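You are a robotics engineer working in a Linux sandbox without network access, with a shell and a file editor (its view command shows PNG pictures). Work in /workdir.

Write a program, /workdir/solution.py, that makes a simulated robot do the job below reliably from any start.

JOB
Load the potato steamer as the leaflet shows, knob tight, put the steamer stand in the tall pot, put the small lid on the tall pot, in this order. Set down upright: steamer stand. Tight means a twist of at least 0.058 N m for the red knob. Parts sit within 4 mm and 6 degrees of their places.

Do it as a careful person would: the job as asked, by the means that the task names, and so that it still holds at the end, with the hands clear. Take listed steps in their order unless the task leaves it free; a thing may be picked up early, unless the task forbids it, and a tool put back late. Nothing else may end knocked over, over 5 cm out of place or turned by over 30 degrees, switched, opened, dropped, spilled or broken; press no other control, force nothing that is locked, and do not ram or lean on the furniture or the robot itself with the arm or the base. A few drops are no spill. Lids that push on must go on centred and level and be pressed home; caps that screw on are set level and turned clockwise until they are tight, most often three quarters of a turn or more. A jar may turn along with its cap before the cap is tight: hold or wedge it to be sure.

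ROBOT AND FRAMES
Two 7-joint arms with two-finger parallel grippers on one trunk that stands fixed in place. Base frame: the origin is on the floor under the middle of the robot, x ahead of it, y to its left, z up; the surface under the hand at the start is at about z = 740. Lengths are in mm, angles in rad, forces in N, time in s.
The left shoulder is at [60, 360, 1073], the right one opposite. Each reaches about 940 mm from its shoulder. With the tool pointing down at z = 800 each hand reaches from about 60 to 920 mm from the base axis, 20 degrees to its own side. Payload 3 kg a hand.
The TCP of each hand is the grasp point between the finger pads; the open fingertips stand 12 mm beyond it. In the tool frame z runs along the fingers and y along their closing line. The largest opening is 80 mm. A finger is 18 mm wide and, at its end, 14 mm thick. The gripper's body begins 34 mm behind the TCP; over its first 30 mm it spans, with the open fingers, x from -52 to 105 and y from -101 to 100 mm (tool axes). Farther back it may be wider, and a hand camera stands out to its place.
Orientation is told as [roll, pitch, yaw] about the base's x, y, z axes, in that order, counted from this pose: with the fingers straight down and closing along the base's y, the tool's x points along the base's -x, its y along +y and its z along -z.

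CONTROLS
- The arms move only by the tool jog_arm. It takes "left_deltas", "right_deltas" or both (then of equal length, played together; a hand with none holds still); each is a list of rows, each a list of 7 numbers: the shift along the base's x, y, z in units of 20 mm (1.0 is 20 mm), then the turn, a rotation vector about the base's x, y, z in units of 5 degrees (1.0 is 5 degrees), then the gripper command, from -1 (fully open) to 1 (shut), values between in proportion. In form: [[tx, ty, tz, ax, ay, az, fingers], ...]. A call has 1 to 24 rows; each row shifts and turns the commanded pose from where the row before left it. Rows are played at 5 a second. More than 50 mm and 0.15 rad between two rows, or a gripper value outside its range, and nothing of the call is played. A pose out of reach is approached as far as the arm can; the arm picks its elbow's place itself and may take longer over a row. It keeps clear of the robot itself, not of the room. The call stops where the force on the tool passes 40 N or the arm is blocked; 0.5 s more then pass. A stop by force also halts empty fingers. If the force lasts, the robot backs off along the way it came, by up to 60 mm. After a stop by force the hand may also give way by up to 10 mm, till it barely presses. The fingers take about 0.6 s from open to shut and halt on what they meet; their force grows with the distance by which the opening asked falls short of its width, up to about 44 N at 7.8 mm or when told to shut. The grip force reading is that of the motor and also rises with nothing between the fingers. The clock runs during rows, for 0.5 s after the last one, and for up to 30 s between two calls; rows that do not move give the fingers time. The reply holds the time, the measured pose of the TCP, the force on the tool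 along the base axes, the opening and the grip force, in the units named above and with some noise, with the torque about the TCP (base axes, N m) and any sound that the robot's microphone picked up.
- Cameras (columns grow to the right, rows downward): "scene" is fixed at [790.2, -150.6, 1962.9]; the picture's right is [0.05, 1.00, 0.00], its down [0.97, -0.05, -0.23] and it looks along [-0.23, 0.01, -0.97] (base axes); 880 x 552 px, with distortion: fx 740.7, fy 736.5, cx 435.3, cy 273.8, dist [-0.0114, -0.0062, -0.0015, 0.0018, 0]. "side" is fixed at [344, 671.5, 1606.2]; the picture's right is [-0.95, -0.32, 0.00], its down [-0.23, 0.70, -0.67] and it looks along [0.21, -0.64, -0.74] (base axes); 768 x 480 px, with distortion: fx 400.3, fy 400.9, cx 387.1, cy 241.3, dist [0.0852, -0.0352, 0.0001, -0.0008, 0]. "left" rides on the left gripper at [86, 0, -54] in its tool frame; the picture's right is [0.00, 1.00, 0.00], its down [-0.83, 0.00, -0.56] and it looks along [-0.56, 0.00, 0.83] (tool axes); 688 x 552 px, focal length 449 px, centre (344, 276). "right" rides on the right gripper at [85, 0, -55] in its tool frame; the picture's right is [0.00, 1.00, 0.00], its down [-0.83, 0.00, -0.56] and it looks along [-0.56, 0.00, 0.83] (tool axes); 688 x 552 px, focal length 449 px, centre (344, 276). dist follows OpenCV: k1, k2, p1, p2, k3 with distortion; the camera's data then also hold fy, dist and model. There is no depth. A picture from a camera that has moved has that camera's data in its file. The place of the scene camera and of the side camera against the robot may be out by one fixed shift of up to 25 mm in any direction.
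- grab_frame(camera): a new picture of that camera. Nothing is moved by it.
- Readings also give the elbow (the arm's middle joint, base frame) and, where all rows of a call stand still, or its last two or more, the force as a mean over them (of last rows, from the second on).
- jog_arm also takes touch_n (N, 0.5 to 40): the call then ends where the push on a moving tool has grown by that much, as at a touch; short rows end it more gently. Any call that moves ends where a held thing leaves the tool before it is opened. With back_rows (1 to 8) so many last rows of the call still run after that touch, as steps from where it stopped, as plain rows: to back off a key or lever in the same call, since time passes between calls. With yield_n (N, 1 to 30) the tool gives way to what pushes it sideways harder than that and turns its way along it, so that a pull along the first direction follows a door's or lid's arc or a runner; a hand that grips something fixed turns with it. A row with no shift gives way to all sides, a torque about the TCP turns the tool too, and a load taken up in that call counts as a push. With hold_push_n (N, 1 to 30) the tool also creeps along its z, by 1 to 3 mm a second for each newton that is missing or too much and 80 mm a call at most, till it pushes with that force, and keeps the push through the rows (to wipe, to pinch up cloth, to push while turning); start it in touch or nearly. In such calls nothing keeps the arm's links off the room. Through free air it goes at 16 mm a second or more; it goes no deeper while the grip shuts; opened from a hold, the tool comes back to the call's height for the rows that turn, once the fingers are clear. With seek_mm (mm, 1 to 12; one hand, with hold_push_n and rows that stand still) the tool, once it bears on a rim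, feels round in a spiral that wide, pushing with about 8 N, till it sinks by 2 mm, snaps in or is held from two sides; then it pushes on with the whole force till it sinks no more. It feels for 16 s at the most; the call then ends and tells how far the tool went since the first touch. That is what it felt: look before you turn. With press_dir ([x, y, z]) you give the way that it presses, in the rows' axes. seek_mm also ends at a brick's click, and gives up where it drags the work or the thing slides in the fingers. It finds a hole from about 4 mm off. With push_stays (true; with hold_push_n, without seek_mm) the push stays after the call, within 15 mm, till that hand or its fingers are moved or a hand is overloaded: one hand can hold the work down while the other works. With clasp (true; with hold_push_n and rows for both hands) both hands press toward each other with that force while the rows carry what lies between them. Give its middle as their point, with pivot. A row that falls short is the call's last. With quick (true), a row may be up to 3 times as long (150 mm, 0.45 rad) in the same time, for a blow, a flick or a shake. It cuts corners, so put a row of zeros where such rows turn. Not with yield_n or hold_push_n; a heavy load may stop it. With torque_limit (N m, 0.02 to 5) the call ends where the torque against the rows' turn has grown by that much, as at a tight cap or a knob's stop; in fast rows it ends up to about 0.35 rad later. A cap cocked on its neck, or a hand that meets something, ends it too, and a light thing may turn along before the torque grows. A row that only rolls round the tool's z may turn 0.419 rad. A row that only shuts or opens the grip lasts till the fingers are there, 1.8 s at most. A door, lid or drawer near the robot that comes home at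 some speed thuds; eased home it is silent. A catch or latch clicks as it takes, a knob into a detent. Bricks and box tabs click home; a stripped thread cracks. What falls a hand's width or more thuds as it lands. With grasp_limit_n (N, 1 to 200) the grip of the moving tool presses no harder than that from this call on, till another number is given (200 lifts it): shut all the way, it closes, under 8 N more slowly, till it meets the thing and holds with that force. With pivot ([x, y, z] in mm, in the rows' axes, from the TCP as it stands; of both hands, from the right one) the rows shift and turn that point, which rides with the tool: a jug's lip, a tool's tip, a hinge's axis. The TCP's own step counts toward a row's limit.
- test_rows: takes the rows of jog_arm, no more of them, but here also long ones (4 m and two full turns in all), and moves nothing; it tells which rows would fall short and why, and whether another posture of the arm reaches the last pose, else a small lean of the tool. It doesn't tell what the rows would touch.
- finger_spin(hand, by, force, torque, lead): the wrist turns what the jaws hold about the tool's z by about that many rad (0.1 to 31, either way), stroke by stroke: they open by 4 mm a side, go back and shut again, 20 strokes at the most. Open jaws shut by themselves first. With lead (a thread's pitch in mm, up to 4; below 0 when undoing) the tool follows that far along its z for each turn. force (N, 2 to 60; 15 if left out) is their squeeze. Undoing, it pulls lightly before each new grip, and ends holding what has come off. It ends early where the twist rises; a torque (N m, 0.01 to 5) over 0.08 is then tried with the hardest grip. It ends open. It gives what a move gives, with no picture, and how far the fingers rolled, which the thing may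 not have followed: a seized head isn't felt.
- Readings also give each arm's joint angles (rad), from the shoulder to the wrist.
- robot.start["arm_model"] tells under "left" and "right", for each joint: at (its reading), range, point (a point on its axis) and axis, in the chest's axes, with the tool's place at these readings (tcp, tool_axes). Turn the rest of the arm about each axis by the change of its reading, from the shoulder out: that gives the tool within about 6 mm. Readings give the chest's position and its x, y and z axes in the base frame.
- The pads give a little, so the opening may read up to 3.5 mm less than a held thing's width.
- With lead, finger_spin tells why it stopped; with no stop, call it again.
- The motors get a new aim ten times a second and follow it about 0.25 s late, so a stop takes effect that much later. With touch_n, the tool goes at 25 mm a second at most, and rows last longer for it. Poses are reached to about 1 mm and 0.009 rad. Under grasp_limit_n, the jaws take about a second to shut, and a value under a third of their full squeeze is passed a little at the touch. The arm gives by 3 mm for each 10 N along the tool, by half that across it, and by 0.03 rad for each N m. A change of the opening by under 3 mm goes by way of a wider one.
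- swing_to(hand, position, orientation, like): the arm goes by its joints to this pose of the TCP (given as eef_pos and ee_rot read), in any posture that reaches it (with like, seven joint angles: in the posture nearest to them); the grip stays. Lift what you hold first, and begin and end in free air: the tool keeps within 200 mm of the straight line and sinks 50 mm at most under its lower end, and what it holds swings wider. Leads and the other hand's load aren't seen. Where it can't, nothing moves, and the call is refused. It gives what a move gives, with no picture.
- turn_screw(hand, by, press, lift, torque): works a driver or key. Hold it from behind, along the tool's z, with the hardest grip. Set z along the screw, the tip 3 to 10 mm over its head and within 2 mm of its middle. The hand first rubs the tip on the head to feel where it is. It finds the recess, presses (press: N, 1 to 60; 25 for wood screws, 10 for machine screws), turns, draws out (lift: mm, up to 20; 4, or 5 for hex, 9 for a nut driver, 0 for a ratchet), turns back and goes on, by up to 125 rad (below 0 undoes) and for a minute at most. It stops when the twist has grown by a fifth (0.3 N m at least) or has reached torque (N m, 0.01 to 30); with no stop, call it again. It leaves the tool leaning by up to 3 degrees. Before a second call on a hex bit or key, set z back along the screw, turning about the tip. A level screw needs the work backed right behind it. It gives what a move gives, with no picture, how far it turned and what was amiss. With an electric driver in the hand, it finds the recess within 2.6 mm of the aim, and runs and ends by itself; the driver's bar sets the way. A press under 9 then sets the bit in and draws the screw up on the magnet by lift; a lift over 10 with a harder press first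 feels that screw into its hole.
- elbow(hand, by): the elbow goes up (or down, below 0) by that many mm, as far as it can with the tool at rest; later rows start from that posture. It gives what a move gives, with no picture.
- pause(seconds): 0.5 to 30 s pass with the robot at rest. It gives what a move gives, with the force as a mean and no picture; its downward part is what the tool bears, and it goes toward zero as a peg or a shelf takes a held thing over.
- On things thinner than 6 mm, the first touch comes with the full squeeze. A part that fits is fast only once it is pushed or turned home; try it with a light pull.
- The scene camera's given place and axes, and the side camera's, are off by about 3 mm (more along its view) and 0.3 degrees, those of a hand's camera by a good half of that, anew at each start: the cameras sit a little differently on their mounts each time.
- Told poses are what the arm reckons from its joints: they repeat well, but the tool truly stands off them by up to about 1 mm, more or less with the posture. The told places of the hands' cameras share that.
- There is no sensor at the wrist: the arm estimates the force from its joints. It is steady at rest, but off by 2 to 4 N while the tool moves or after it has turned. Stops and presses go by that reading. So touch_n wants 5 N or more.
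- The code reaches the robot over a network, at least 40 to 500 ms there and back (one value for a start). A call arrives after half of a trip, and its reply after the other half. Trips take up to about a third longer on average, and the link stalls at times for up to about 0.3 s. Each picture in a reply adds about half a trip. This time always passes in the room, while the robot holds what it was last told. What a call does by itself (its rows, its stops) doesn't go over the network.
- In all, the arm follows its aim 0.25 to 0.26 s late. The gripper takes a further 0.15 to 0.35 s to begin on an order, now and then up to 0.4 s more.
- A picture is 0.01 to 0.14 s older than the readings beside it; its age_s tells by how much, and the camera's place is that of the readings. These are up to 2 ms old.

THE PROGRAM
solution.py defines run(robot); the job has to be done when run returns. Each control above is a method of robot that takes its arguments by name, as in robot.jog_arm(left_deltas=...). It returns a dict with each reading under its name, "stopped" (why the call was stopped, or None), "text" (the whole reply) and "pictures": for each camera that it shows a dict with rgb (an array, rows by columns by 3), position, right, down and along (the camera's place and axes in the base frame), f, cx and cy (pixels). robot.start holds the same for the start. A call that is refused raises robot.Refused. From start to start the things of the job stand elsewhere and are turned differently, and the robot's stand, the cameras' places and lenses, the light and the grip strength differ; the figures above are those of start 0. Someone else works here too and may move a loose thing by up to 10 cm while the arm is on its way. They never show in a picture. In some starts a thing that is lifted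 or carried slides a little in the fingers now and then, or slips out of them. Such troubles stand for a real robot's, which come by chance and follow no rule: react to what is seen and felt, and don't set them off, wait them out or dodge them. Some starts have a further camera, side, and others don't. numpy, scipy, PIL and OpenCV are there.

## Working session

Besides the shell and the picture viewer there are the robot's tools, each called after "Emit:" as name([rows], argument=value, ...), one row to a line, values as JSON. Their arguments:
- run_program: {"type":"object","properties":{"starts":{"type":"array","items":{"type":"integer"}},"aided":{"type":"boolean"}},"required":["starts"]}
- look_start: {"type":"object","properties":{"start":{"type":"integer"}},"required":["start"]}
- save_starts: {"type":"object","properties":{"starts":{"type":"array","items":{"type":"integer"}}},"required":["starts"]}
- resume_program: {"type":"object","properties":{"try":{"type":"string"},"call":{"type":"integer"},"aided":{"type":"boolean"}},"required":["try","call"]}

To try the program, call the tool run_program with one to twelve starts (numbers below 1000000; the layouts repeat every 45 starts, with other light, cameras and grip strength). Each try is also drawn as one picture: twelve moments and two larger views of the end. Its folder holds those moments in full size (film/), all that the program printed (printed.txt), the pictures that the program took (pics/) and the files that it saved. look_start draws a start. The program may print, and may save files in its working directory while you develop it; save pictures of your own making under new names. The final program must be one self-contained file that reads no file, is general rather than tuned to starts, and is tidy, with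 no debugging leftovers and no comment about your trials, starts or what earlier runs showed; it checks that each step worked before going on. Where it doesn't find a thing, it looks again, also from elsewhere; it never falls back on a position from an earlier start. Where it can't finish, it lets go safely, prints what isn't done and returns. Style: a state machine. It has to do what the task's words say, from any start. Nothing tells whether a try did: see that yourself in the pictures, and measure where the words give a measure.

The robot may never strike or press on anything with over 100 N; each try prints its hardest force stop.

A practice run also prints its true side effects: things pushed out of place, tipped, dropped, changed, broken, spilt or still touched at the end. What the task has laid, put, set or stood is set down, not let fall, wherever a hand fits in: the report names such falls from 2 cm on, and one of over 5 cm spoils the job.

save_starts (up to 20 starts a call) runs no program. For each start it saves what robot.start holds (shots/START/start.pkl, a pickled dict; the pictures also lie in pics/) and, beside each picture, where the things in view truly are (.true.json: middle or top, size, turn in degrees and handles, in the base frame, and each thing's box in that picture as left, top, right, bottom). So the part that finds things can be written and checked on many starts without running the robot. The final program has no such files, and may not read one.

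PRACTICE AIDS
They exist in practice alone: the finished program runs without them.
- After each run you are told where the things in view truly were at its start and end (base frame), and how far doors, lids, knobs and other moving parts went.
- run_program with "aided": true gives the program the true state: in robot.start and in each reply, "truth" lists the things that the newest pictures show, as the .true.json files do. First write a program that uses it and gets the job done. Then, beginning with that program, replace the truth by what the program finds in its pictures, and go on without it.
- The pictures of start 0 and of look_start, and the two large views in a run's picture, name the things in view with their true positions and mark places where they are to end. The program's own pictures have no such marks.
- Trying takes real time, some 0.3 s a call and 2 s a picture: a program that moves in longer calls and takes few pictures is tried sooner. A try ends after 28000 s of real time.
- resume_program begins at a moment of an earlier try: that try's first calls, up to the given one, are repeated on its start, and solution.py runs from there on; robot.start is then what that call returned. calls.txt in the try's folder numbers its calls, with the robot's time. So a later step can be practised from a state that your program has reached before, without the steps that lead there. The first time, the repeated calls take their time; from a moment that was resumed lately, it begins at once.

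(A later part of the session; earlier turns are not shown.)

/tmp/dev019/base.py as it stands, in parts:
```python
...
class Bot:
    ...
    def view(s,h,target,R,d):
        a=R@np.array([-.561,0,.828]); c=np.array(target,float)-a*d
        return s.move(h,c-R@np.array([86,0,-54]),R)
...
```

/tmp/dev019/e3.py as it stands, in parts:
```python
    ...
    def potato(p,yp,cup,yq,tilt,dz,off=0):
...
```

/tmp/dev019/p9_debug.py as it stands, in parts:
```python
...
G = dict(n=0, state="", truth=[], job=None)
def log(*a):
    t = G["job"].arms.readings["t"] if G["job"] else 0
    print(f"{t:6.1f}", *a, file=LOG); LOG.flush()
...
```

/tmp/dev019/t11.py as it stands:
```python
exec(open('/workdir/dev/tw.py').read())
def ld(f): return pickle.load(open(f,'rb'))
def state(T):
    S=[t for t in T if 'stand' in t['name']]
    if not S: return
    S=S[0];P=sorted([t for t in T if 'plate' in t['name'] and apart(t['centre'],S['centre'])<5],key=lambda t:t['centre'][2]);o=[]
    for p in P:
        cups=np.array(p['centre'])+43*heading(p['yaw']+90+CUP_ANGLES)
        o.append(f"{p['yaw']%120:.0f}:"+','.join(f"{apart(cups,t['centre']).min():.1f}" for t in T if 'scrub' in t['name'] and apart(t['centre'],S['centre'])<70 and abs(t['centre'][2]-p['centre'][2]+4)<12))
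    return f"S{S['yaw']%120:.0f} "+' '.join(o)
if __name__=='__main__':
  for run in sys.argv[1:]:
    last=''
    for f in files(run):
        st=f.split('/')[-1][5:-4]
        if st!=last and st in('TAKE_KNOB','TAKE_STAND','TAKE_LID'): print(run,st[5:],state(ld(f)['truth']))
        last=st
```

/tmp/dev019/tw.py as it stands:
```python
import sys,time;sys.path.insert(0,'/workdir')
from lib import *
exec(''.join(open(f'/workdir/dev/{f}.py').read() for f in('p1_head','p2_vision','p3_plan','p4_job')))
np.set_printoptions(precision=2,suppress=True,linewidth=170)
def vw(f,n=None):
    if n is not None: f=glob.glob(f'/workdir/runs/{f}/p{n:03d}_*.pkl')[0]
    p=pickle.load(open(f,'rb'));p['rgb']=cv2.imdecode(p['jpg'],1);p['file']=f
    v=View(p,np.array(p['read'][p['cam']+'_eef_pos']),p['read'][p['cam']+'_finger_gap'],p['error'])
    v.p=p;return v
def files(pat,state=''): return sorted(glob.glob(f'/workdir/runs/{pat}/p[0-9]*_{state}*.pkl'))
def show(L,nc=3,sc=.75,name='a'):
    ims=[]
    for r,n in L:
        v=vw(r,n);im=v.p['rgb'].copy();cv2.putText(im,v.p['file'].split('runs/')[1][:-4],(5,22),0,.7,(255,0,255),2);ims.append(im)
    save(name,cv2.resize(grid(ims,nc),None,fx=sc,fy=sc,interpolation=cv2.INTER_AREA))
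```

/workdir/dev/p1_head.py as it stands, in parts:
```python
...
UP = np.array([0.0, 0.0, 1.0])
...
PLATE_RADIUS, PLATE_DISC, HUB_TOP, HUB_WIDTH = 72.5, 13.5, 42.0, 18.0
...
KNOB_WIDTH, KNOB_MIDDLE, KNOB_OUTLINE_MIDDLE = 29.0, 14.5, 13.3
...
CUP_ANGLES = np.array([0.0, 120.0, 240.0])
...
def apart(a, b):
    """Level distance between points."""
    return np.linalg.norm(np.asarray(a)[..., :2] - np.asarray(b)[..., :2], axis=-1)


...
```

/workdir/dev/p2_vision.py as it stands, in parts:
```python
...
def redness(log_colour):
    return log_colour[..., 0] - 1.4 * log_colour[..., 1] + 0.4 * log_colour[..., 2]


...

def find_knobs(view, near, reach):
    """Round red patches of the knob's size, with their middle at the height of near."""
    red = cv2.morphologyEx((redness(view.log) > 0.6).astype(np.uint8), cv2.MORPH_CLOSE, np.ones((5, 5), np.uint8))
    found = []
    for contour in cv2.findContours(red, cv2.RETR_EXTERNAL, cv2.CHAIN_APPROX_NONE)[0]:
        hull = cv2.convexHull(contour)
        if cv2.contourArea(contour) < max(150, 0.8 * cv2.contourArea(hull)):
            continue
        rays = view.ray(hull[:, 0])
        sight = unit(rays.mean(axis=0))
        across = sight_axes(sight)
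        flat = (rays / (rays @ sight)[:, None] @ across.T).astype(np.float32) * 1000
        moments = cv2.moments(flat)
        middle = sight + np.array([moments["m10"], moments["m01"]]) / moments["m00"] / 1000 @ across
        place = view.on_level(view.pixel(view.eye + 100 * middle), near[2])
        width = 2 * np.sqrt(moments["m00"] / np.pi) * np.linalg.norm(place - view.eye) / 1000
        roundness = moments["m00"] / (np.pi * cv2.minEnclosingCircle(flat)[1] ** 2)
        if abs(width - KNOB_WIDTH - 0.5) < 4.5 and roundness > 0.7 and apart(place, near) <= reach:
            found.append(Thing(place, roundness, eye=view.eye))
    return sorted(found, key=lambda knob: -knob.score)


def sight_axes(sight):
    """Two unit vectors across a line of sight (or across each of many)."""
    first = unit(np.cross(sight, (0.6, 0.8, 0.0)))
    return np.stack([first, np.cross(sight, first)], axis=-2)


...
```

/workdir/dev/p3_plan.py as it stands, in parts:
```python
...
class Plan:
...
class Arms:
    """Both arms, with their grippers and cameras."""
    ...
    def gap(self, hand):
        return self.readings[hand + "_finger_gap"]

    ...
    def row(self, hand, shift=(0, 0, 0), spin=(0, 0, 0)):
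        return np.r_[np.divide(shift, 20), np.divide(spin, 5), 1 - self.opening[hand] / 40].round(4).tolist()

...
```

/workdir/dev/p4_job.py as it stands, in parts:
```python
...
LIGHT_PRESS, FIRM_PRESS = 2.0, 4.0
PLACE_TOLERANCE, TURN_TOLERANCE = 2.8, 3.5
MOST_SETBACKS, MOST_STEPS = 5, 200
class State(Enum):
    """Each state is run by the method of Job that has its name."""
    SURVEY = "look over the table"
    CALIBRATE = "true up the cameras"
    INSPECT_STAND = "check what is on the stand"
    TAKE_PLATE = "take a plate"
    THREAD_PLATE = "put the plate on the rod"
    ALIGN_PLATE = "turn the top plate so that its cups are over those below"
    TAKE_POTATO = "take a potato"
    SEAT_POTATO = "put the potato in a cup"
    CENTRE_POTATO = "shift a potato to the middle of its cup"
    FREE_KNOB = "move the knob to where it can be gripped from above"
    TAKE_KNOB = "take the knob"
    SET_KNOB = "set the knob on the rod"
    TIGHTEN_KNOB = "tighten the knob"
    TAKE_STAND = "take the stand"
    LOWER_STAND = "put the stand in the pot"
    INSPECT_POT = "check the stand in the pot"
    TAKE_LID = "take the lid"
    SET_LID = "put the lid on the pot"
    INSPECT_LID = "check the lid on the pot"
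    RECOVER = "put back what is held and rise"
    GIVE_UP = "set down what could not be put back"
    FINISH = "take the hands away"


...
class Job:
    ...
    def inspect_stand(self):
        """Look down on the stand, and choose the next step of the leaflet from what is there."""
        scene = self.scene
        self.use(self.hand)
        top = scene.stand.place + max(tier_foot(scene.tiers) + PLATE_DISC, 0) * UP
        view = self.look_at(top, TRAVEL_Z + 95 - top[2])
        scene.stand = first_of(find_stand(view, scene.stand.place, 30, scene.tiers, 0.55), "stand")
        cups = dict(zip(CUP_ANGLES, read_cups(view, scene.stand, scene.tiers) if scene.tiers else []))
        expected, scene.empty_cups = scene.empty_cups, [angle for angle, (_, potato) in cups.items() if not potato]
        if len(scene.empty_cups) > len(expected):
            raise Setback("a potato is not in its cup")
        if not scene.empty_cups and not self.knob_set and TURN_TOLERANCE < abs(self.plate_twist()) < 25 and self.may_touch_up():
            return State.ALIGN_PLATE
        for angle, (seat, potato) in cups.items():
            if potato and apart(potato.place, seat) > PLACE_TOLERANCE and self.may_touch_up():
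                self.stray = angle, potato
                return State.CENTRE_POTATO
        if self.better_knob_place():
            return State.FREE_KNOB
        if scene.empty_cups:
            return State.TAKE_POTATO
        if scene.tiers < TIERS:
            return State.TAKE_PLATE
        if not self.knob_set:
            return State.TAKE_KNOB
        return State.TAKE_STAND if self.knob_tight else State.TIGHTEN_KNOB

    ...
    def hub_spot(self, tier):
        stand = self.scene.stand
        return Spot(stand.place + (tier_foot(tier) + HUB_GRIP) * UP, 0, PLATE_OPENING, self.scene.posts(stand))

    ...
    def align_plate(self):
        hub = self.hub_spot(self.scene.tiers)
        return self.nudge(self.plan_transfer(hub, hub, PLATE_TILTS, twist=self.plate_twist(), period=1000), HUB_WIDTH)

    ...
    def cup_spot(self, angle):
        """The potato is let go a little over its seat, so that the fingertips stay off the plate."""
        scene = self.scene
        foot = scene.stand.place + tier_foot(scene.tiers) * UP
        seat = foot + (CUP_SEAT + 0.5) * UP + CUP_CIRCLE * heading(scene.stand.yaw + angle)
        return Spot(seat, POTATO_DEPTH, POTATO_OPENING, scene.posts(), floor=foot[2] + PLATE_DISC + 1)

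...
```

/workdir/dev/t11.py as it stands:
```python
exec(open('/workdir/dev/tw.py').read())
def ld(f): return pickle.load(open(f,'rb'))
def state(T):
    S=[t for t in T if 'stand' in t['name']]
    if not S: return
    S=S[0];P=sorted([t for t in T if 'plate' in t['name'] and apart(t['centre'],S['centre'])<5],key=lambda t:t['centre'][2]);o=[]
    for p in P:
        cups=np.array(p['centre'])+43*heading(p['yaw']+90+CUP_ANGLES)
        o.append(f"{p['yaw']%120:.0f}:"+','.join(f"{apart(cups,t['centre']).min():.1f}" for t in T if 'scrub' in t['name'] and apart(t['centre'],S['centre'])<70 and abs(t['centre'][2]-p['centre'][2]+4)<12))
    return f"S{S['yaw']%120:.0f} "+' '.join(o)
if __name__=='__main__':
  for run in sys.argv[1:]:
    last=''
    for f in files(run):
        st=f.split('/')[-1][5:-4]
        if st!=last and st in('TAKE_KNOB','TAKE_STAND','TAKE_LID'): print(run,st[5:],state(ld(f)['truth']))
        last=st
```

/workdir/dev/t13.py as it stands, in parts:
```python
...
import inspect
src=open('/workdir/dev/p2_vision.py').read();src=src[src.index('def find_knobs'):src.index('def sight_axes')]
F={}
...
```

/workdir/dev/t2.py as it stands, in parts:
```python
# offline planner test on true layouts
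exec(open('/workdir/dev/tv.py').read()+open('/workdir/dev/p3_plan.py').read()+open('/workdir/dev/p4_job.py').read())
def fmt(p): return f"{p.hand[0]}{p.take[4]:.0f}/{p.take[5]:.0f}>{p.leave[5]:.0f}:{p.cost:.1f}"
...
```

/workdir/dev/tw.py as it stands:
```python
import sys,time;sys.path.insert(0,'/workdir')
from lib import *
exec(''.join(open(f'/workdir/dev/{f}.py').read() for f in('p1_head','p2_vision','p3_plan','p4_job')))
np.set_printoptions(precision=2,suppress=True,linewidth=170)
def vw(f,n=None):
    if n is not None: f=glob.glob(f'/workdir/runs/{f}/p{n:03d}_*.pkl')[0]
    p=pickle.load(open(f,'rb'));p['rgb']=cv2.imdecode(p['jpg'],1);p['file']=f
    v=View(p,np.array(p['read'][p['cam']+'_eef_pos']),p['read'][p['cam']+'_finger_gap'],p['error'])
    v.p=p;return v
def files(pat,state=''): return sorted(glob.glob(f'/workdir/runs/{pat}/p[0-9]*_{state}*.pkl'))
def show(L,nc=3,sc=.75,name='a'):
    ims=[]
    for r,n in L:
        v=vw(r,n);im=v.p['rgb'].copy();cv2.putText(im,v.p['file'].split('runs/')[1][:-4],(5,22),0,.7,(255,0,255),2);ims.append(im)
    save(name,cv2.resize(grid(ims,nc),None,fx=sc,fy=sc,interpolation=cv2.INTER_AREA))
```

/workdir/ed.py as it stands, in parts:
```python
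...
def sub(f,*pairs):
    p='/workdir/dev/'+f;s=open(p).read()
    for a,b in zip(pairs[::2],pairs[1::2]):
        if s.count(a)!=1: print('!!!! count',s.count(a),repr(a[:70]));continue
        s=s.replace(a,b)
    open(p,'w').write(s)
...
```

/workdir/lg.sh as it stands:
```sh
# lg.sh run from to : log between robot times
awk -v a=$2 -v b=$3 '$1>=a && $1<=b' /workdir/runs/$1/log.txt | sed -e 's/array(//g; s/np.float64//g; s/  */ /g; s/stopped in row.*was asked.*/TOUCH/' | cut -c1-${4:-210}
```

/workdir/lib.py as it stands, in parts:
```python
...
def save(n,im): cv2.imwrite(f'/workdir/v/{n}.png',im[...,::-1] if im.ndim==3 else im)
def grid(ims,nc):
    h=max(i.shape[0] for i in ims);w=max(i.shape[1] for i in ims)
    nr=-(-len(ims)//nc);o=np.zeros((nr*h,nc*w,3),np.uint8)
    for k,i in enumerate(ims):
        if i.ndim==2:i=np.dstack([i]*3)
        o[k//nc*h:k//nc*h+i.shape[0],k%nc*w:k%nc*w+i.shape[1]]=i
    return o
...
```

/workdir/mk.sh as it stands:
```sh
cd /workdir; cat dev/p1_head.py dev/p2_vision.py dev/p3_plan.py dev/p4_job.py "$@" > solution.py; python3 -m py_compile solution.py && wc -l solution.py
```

```bash
cd /workdir && sh lg.sh 026_start325 410 470 150 | grep -v "truth\|look\|cups\|find"; python3 - <<'E'
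exec(open('/workdir/dev/tw.py').read())
ims=[]
for r,n in(('026_start136',67),('026_start611',70)):
    v=vw(r,n);im=v.p['rgb'][330:552,200:490];m=(redness(v.log)[330:552,200:490]>.6).astype(np.uint8)*255
    ims+=[im,np.dstack([m]*3)]
save('a',grid(ims,4))
E
```

```text
 410.2 == ALIGN_PLATE (2, 3, False, False)
 416.4 move r 20 [ 389.8 -344.4 1298.6 -0.1 -0.1 -0.1] F [0.1, 1.3, 3.7] -0.63 gap 50.1 0.1 [ 21 -39 -12 120 -7 98 12] 
 421.1 move l 15 [497.2 47.6 954.7 -0.3 45.2 30. ] F [1.4, 4.3, 1.7] -0.13 gap 50.4 0.1 [ 4 23 22 109 28 78 43] 
 424.6 move l 2 [497. 46.2 870.6 -0.3 45.3 29.9] F [0.3, 3.2, 1.5] -0.07 gap 50.4 0.1 [ 19 30 6 109 34 73 35] 
 425.8 move l 2 [496.2 47.1 854.7 0.2 44.6 30.2] F [0.9, 2.4, 0.5] -0.09 gap 50.4 0.0 [ 19 32 6 110 34 71 35] 
 427.9 feel l 4 [496.9 45.3 844.2 -0.3 45. 29.6] F [0.3, -0.2, 1.3] -0.11 gap 50.4 0.0 [ 19 33 6 109 34 71 34] TOUCH
 429.9 let_go l 6 [497. 46.8 954.4 0. 44.8 29.9] F [-0.7, -0.1, -0.5] -0.18 gap 50.4 0.0 [ 18 22 7 109 33 81 40] 
 429.9 == INSPECT_STAND (2, 3, False, False)
 431.5 move l 4 [536.5 70. 961.5 0.1 30.5 29.9] F [-0.4, -1.1, 0.0] -0.07 gap 50.4 0.0 [ 20 19 4 109 24 72 43] 
 433.0 == ALIGN_PLATE (2, 3, False, False)
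 435.2 move l 3 [496. 47.3 955.1 -0.3 44.7 29.6] F [0.7, 0.9, 1.3] -0.14 gap 50.4 0.1 [ 18 21 7 109 33 81 39] 
 436.4 move l 2 [496.5 46.9 869.8 0.5 45.1 30.6] F [0.9, -0.6, 1.8] -0.06 gap 50.4 0.0 [ 18 30 7 109 34 73 36] 
 437.7 move l 2 [496.7 48.1 854.5 -0.2 45. 29.6] F [-0.7, -0.1, 0.9] 0.0 gap 50.4 0.2 [ 18 32 7 109 34 72 34] 
 439.4 feel l 4 [495.7 47. 840.3 -0.3 45. 30.1] F [0.6, 1.1, 0.1] 0.04 gap 50.4 0.1 [ 18 33 7 110 34 70 34] 
 443.4 grip l 2 [495.6 47.1 840.5 -0.3 45. 30.1] F [0.6, 1.5, -0.2] 0.06 gap 16.5 8.4 [ 18 33 7 110 34 70 34] 
 445.2 move l 5 [496.3 47.6 840.9 0.1 44.9 22. ] F [-0.3, 0.6, 1.3] 0.13 gap 16.6 6.2 [ 19 35 7 105 28 75 31] 
 448.8 let_go l 12 [497. 48.4 954.4 0.2 44.7 22.2] F [1.0, -0.8, -1.6] -0.17 gap 49.9 0.0 [ 18 24 8 105 28 85 36] 
 448.8 == INSPECT_STAND (2, 3, False, False)
 450.5 move l 4 [538.1 64. 960.1 0.1 30.2 22. ] F [1.5, -0.4, -2.0] -0.14 gap 49.9 0.0 [ 20 21 6 105 20 76 38] 
 451.8 == ALIGN_PLATE (2, 3, False, False)
 454.1 move l 3 [496.8 48.8 955.1 0.1 44.7 20.2] F [0.9, 1.4, -1.4] 0.07 gap 49.9 0.0 [ 18 25 8 104 27 86 36] 
 455.4 move l 2 [496.2 47.4 870. 0.2 45.4 20.1] F [0.8, 0.4, -0.8] -0.02 gap 49.9 0.1 [ 18 33 8 104 27 79 32] 
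 456.6 move l 2 [496. 48.4 854.3 -0.6 45. 19.7] F [0.7, 0.0, -0.8] 0.03 gap 49.9 0.0 [ 18 34 8 105 27 76 31] 
 458.3 feel l 4 [496.3 48.4 840.5 0.1 44.8 20.2] F [0.2, -0.6, -0.4] -0.03 gap 49.9 0.1 [ 19 36 8 105 27 75 31] 
 462.7 grip l 2 [496.4 48. 840.1 0.1 44.8 20.1] F [1.0, -2.5, -1.0] -0.07 gap 17.2 5.6 [ 19 36 8 105 27 75 31] 
 465.0 move l 5 [496.5 48.1 840.3 0.2 45.3 8.5] F [-1.0, -0.2, -0.9] -0.13 gap 16.6 6.2 [20 39 8 99 20 82 27] 
 468.7 let_go l 12 [496.8 47.8 955.6 0.2 45.1 8.5] F [-1.2, -0.6, -0.7] -0.13 gap 49.7 0.1 [19 28 9 98 21 92 30] 
 468.7 == INSPECT_STAND (2, 3, False, False)
```

View /workdir/v/a.png

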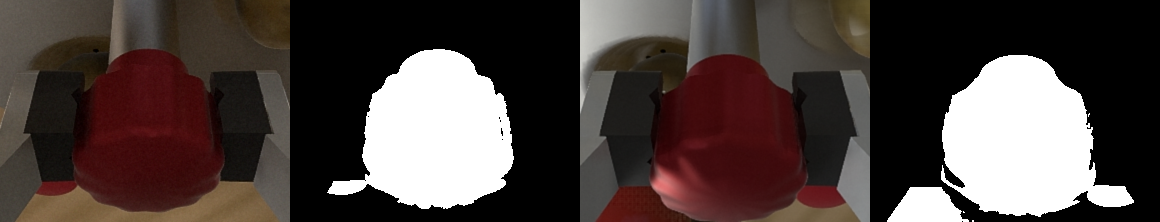

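```bash
cd /workdir && cat > dev/t25.py <<'E'
import re,glob,sys,numpy as np
np.set_printoptions(precision=1,suppress=True,linewidth=170)
num=lambda s:np.array(re.findall(r'-?\d+\.?\d*(?:e[-+]\d+)?',s.replace('float64','')),float)
A=[]
for f in sorted(glob.glob('/workdir/runs/'+sys.argv[1]+'/log.txt')):
    L=open(f).read()
    try:
        a=L.split('== TAKE_STAND')[1].split('== TAKE_LID')[0].split('\n')
        pot=[num(l.split('[(')[1]) for l in a if 'find_pot' in l];pl=[num(l.split('[(')[1]) for l in a if 'find_plates' in l]
        plan=num([l for l in a if 'plan Plan' in l][0].split('Plan(')[1]);fe=[num(l.split('[')[1]) for l in a if ' feel ' in l]
        r=[plan[5],*pot[0][-2:],*pl[0][-2:],*(fe[0][:2]-plan[1:3]),*(fe[1][:2]-plan[7:9]),*(pl[-1][:2]-pot[2][:2]),*pl[-1][-2:]]
        A.append(r);print(f.split('/')[-2][9:].ljust(4),np.array(r))
    except Exception as e: print(f,e)
print('tilt poterr standerr takeErr leaveErr measured plateErr');print(np.mean(A,0));print(np.std(A,0))
E
python3 dev/t25.py '0[12][69]_*'
```

```text
/workdir/runs/016_start10/log.txt list index out of range
14   [ 8.  -0.5 -0.1  0.8  0.1  0.8 -0.5 -0.8 -0.1 -2.  -0.6  0.5 -1. ]
15   [ 0.  -0.8 -0.2  0.3 -1.1  0.2  0.3  1.  -1.  -0.3 -1.5 -1.1 -0.8]
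16   [ 8.  -0.5 -0.3  0.7  0.1  0.7  0.6  0.1 -0.5 -1.2 -1.  -0.8 -0.1]
17   [ 8.  -0.4 -0.6  0.4 -0.1  0.3  0.7  0.6 -0.3 -0.6 -0.5  0.1  0.1]
18   [ 8.  -0.7  1.5 -0.2  0.2 -0.5  0.5  0.6 -1.   1.   0.2 -0.4  0.6]
19   [ 0.  -1.3  0.3  0.2 -0.1  0.3  0.1  0.3  0.2 -0.8  0.9 -1.   0. ]
20   [ 0.  -1.6  0.7  0.3 -0.2 -0.5  0.8 -0.2 -0.9 -2.  -0.4 -1.7  0.4]
27   [-22.   -1.1   0.9  -1.6  -0.5  -0.7   1.6   0.8  -0.1   0.9   2.2  -1.6   1.2]
3    [ 0.  -1.1  0.   0.1 -0.   0.6 -0.7  1.2 -0.3 -0.1  0.6  0.   0.8]
7    [-16.   -1.4   0.5  -0.1   0.    0.1  -0.1   0.2   0.2  -1.7   0.9  -1.1  -0.3]
136  [ 8.  -0.3  0.2 -0.3  0.1  0.3 -0.1  0.9  0.4  0.1  0.2 -0.2 -0.5]
185  [-8.  -0.2 -0.8  0.5  0.9  0.1 -0.4 -0.6  0.1 -1.9 -0.9 -0.2 -0.8]
231  [ 8.  -0.3  0.6  0.5 -0.2  0.4  0.   0.1  0.1 -0.5 -0.6  0.2 -0.2]
279  [ 8.   0.6  0.3 -0.2 -0.5  0.  -0.2 -0.4 -0.1  0.2 -0.2 -0.3  0.1]
325  [ 8.  -0.6  1.1  0.1  0.8 -0.1 -0.4  0.3  0.  -0.2  1.6  0.1  0.6]
381  [ 8.  -0.9 -0.3 -0.4  0.3 -0.1  0.2  0.9 -0.4  0.6 -0.1 -1.3 -0.4]
427  [ 0.  -2.  -1.4 -0.7 -0.7  0.7  0.5  0.  -0.3 -1.3 -1.3 -1.5 -1.4]
473  [-8.  -2.  -0.1 -0.7  0.1 -0.2 -0.5 -0.5  0.6 -3.5  1.8 -1.6 -0.1]
519  [ 8.   0.1  0.1  0.6  0.   0.  -0.1  0.7  0.2  0.2  0.   0.1  0.2]
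565  [-8.  -2.2 -1.5  0.3 -0.1  0.3  0.1  0.7  0.7 -2.1  0.2 -2.4 -1.3]
611  [ 0.  -1.4  0.8 -2.5  0.1 -0.2  0.1  0.  -0.4  0.1  0.  -1.4  0.1]
658  [ 8.   0.2  0.3  0.6 -0.2 -0.4 -1.   0.   0.1 -1.8  1.2  0.4  0.4]
tilt poterr standerr takeErr leaveErr measured plateErr
[ 1.2 -0.8  0.1 -0.1 -0.   0.1  0.1  0.3 -0.1 -0.8  0.1 -0.7 -0.1]
[8.5 0.7 0.7 0.8 0.4 0.4 0.6 0.5 0.5 1.1 1.  0.8 0.7]
```

```bash
cd /workdir && python3 - <<'E'
from ed import *
sub('p2_vision.py','''np.ones((5, 5), np.uint8))
    found = []
    for contour''','''np.ones((5, 5), np.uint8))
    neck = int(KNOB_WIDTH / 4 * view.focal / np.linalg.norm(near - view.eye)) | 1
    red = cv2.morphologyEx(red, cv2.MORPH_OPEN, cv2.getStructuringElement(cv2.MORPH_ELLIPSE, (neck, neck)))
    found = []
    for contour''')
sub('p4_job.py','PLACE_TOLERANCE, TURN_TOLERANCE = 2.8, 3.5','PLACE_TOLERANCE, CUP_TOLERANCE, TURN_TOLERANCE = 2.4, 2.8, 3.5',
'apart(potato.place, seat) > PLACE_TOLERANCE','apart(potato.place, seat) > CUP_TOLERANCE',
'''        hub = self.hub_spot(self.scene.tiers)
''','''        seats = [self.cup_spot(angle).point for angle in CUP_ANGLES]
        hub = replace(self.hub_spot(self.scene.tiers), opening=HUB_WIDTH + 8, rims=[(x, y, 13, z + 12, 0) for x, y, z in seats])
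''')
E
cat > dev/t26.py <<'E'
exec(open('/workdir/dev/tw.py').read())
new=find_knobs
s=open('/tmp/dev019/p2_vision.py').read();exec(s[s.index('def find_knobs'):s.index('def sight_axes')]);old=find_knobs
from collections import defaultdict
C=defaultdict(lambda:[0,0,0,[]])
for f in files('026_*','TAKE_KNOB')+files('026_*','FREE_KNOB')+files('026_*','SET_KNOB')+files('026_*','TIGHTEN')+files('026_*','SURVEY')[::2]:
    v=vw(f);K=[t for t in v.p['truth'] if 'knob' in t['name']]
    if not K: continue
    c=np.array(K[0]['centre'])+UP;a,b=old(v,c,25),new(v,c,25);r=C[f.split('/')[-1][5:-4]];r[0]+=1;r[1]+=bool(a);r[2]+=bool(b)
    if a and b:r[3].append(apart(a[0].place,b[0].place))
for k,r in C.items():print(k,r[:3],np.max(r[3]).round(2))
E
python3 dev/t26.py; cat > dev/x2.py <<'E'
Job.take_plate=lambda s:State.FINISH
Job.finish=lambda s:None
E
python3 resume.py 026_start325 ALIGN_PLATE 0 dev/x2.py
```

```text
TAKE_KNOB [13, 13, 13] 0.25
FREE_KNOB [6, 6, 6] 0.11
SET_KNOB [12, 12, 12] 0.68
TIGHTEN_KNOB [195, 191, 194] 1.02
SURVEY [72, 56, 56] 0.29
1737 solution.py
call 210 t 410.2
```

Emit:
resume_program(try="026_start325", call=210, aided=true)

```text
start 325: the program ran to its end; ended at 437 s after 12 calls; force stops 0; side effects: none; picture: runs/027_start325/film.png
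truly, at the start (base frame, mm): steamer stand middle [496.0, 46.0, 819.0], turned 77.0 degrees; steaming plate middle [545.0, 420.0, 765.0], turned -87.0 degrees; scrubbed potato middle [514.0, -75.0, 758.0], turned 88.0 degrees; scrubbed potato middle [665.0, 65.0, 754.0], turned 177.0 degrees; scrubbed potato middle [509.0, -178.0, 758.0], turned -178.0 degrees; steaming plate middle [656.0, 255.0, 765.0], turned 102.0 degrees; scrubbed potato middle [656.0, 118.0, 754.0], turned 150.0 degrees; scrubbed potato middle [604.0, 59.0, 754.0], turned 170.0 degrees; scrubbed potato middle [561.0, -180.0, 758.0], turned -37.0 degrees; steaming plate middle [705.0, 429.0, 765.0], turned -87.0 degrees; scrubbed potato middle [617.0, -79.0, 758.0], turned 10.0 degrees; scrubbed potato middle [769.0, 108.0, 754.0], turned 121.0 degrees; scrubbed potato middle [656.0, -10.0, 754.0], turned -154.0 degrees; red knob middle [784.0, 17.0, 753.0], turned 145.0 degrees; tall pot middle [658.0, -415.0, 824.0], turned -62.0 degrees; small lid middle [770.0, -140.0, 771.0], turned -90.0 degrees
truly, at the end (base frame, mm): steamer stand middle [497.0, 47.0, 819.0], turned 77.0 degrees; steaming plate middle [497.0, 47.0, 823.0], turned -30.0 degrees; scrubbed potato middle [453.0, 46.0, 777.0], turned 8.0 degrees; scrubbed potato middle [665.0, 65.0, 754.0], turned 177.0 degrees; scrubbed potato middle [517.0, 9.0, 819.0], turned 129.0 degrees; steaming plate middle [497.0, 47.0, 781.0], turned 90.0 degrees; scrubbed potato middle [656.0, 118.0, 754.0], turned 150.0 degrees; scrubbed potato middle [604.0, 59.0, 754.0], turned 170.0 degrees; scrubbed potato middle [518.0, 85.0, 777.0], turned -67.0 degrees; steaming plate middle [705.0, 429.0, 765.0], turned -87.0 degrees; scrubbed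 potato middle [519.0, 84.0, 819.0], turned 4.0 degrees; scrubbed potato middle [519.0, 8.0, 777.0], turned 151.0 degrees; scrubbed potato middle [453.0, 48.0, 819.0], turned -70.0 degrees; red knob middle [680.0, 255.0, 757.0], turned 25.0 degrees; tall pot middle [658.0, -415.0, 824.0], turned -62.0 degrees; small lid middle [770.0, -140.0, 771.0], turned -90.0 degrees
```

```bash
cd /workdir && sh lg.sh 027_start325 415 500 130 | grep -v "truth\|look\|move"; python3 - <<'E'
import sys;sys.path.insert(0,'/workdir/dev')
from t11 import *
for f in files('027_start325'):
    p=ld(f);print(f.split('/')[-1][:-4],state(p['truth']))
E
```

```text
 425.1 feel l 4 [496.2 46.7 840.2 -0.4 45.1 9.9] F [-0.3, 0.6, 0.0] 0.1 gap 26.5 0.1 [ 22 38 6 100 23 81 26] 
 427.8 grip l 2 [496.2 46.8 840.3 -0.3 45.1 9.9] F [-0.2, 0.5, -0.3] 0.08 gap 17.4 5.8 [ 22 38 6 100 22 81 26] 
 432.9 let_go l 12 [496.3 46.6 954.9 0.2 44.9 5.4] F [-0.2, 0.1, -1.3] 0.01 gap 25.2 0.0 [21 29 7 96 20 94 28] 
 432.9 == INSPECT_STAND (2, 3, False, False)
 436.0 find_plates [496.6 46.8 802. ] [([496.3, 47.3, 801.2]), 0.91, (60.1), (0.3), 'err', [-0.7, 0.3]))]
 436.0 cups [([517.8, 84.6]), [ 0.7, -0.3]), 0.88), ([453.3, 47.3]), [-0.4, 0.2]), 0.87), ([517.9, 10.1]), [-2.2, -0.1]), 0.89)]
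 436.0 == TAKE_PLATE (2, 3, False, False)
 436.0 == FINISH (2, 3, False, False)
p040_INSPECT_STAND S77 90:1.4,0.9,1.8 90:1.7,0.6,1.4
```

```bash
cd /workdir && sh lg.sh 026_start279 274 276 330 | head -3; grep -h "   held" runs/026_*/log.txt runs/019_*/log.txt | sed 's/  */ /g' | python3 -c "
import sys,re,numpy as np
A=np.array([[float(x) for x in re.findall(r'-?\d+\.?\d*',l)] for l in sys.stdin]);d=np.c_[A[:,4:7]-A[:,1:4],A[:,7:11]]
np.set_printoptions(precision=1,suppress=True);print(d.mean(0),d.std(0));print(d[np.argsort(-abs(d[:,:6]-d[:,:6].mean(0)).max(1))[:5]])"; grep -l "potato in a cup: the thing slipped" runs/*/printed.txt; for r in runs/026_*; do python3 - $r <<'E'
import sys,re
L=open(sys.argv[1]+'/log.txt').read();m=re.search(r'knob z ([\d.]+) tcp \[ *[-\d.]+ +[-\d.]+ +([\d.]+)',L);print(round(float(m[2])-float(m[1]),1),end=' ')
E
done; grep -h -o "\[('[a-z_]*', .*" runs/026_*/log.txt | grep -v "'stand'\|'plate'\|potato'" | cut -c1-100| sort | uniq -c | sort -rn | head
```

```text
 274.8 !! the thing slipped out of the fingers
 274.8 move l 12 [ 523.3 222.6 1022.8 -0.3 33. 28.2] F [-0.1, -2.5, 1.6] -0.27 gap 0.0 21.5 [ -2 8 11 115 18 85 31] stopped in row 9 (left hand): the held thing left the tool; the commanded pose is now the measured one [('heard', 'thud')]
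 274.8 SETBACK
[ 0.1 -0.   0.9 -0.3  0.1  0.3  0.6] [0.5 0.5 1.2 0.9 1.  1.  0. ]
[[ 0.   0.5  9.8 -2.5  7.7  2.6  0.7]
 [-0.3  2.2 -0.9 -1.5 -1.6 -2.4  0.6]
 [ 0.4 -0.5  0.6 -2.8  0.1  2.6  0.6]
 [ 0.3 -0.6  0.7  1.2 -0.  -1.9  0.5]
 [ 0.   0.   1.5 -2.3 -0.1  1.7  0.6]]
runs/012_start0/printed.txt
7.4 8.3 7.0 8.8 8.0 8.3 7.2 6.2 8.5 7.2 9.0 8.2       1 [('heard', 'thud')]
```

```bash
cd /workdir && cat > dev/x4.py <<'E'
# emulated slips
_pl4 = Arms.play
SL = {}
def pl4(self, rows, **o):
    j = G["job"]
    if not SL:
        rng = np.random.default_rng(int(self.readings["left_eef_pos"][0] * 10))
        SL.update(THREAD_PLATE=[rng.integers(3), rng.integers(3, 9)], SEAT_POTATO=[rng.integers(9), rng.integers(3, 9)],
                  LOWER_STAND=[0, rng.integers(2, 8)], SET_LID=[0, rng.integers(3, 11)])
    s = SL.get(G["state"])
    if s and G.get("seen") != len(STATES) and j.hand in rows:
        G["seen"] = len(STATES); s[0] -= 1
        if s[0] == -1:
            r = [list(x) for x in rows[j.hand]][:s[1] + 7]
            r += [self.row(j.hand) for _ in range(s[1] + 7 - len(r))]
            for x in r[s[1]:s[1] + 3]: x[6] = 1 - (self.gap(j.hand) + 10) / 40
            rows = {j.hand: r}; print("EMULATED slip", G["state"], s[1])
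    return _pl4(self, rows, **o)
Arms.play = pl4
E
sh mk.sh dev/p9_debug.py dev/x4.py; python3 -c "print([s+45*k for k,s in enumerate([0,2,4,8,11,12,13,29],20)])"
```

```text
1752 solution.py
[900, 947, 994, 1043, 1091, 1137, 1183, 1244]
```

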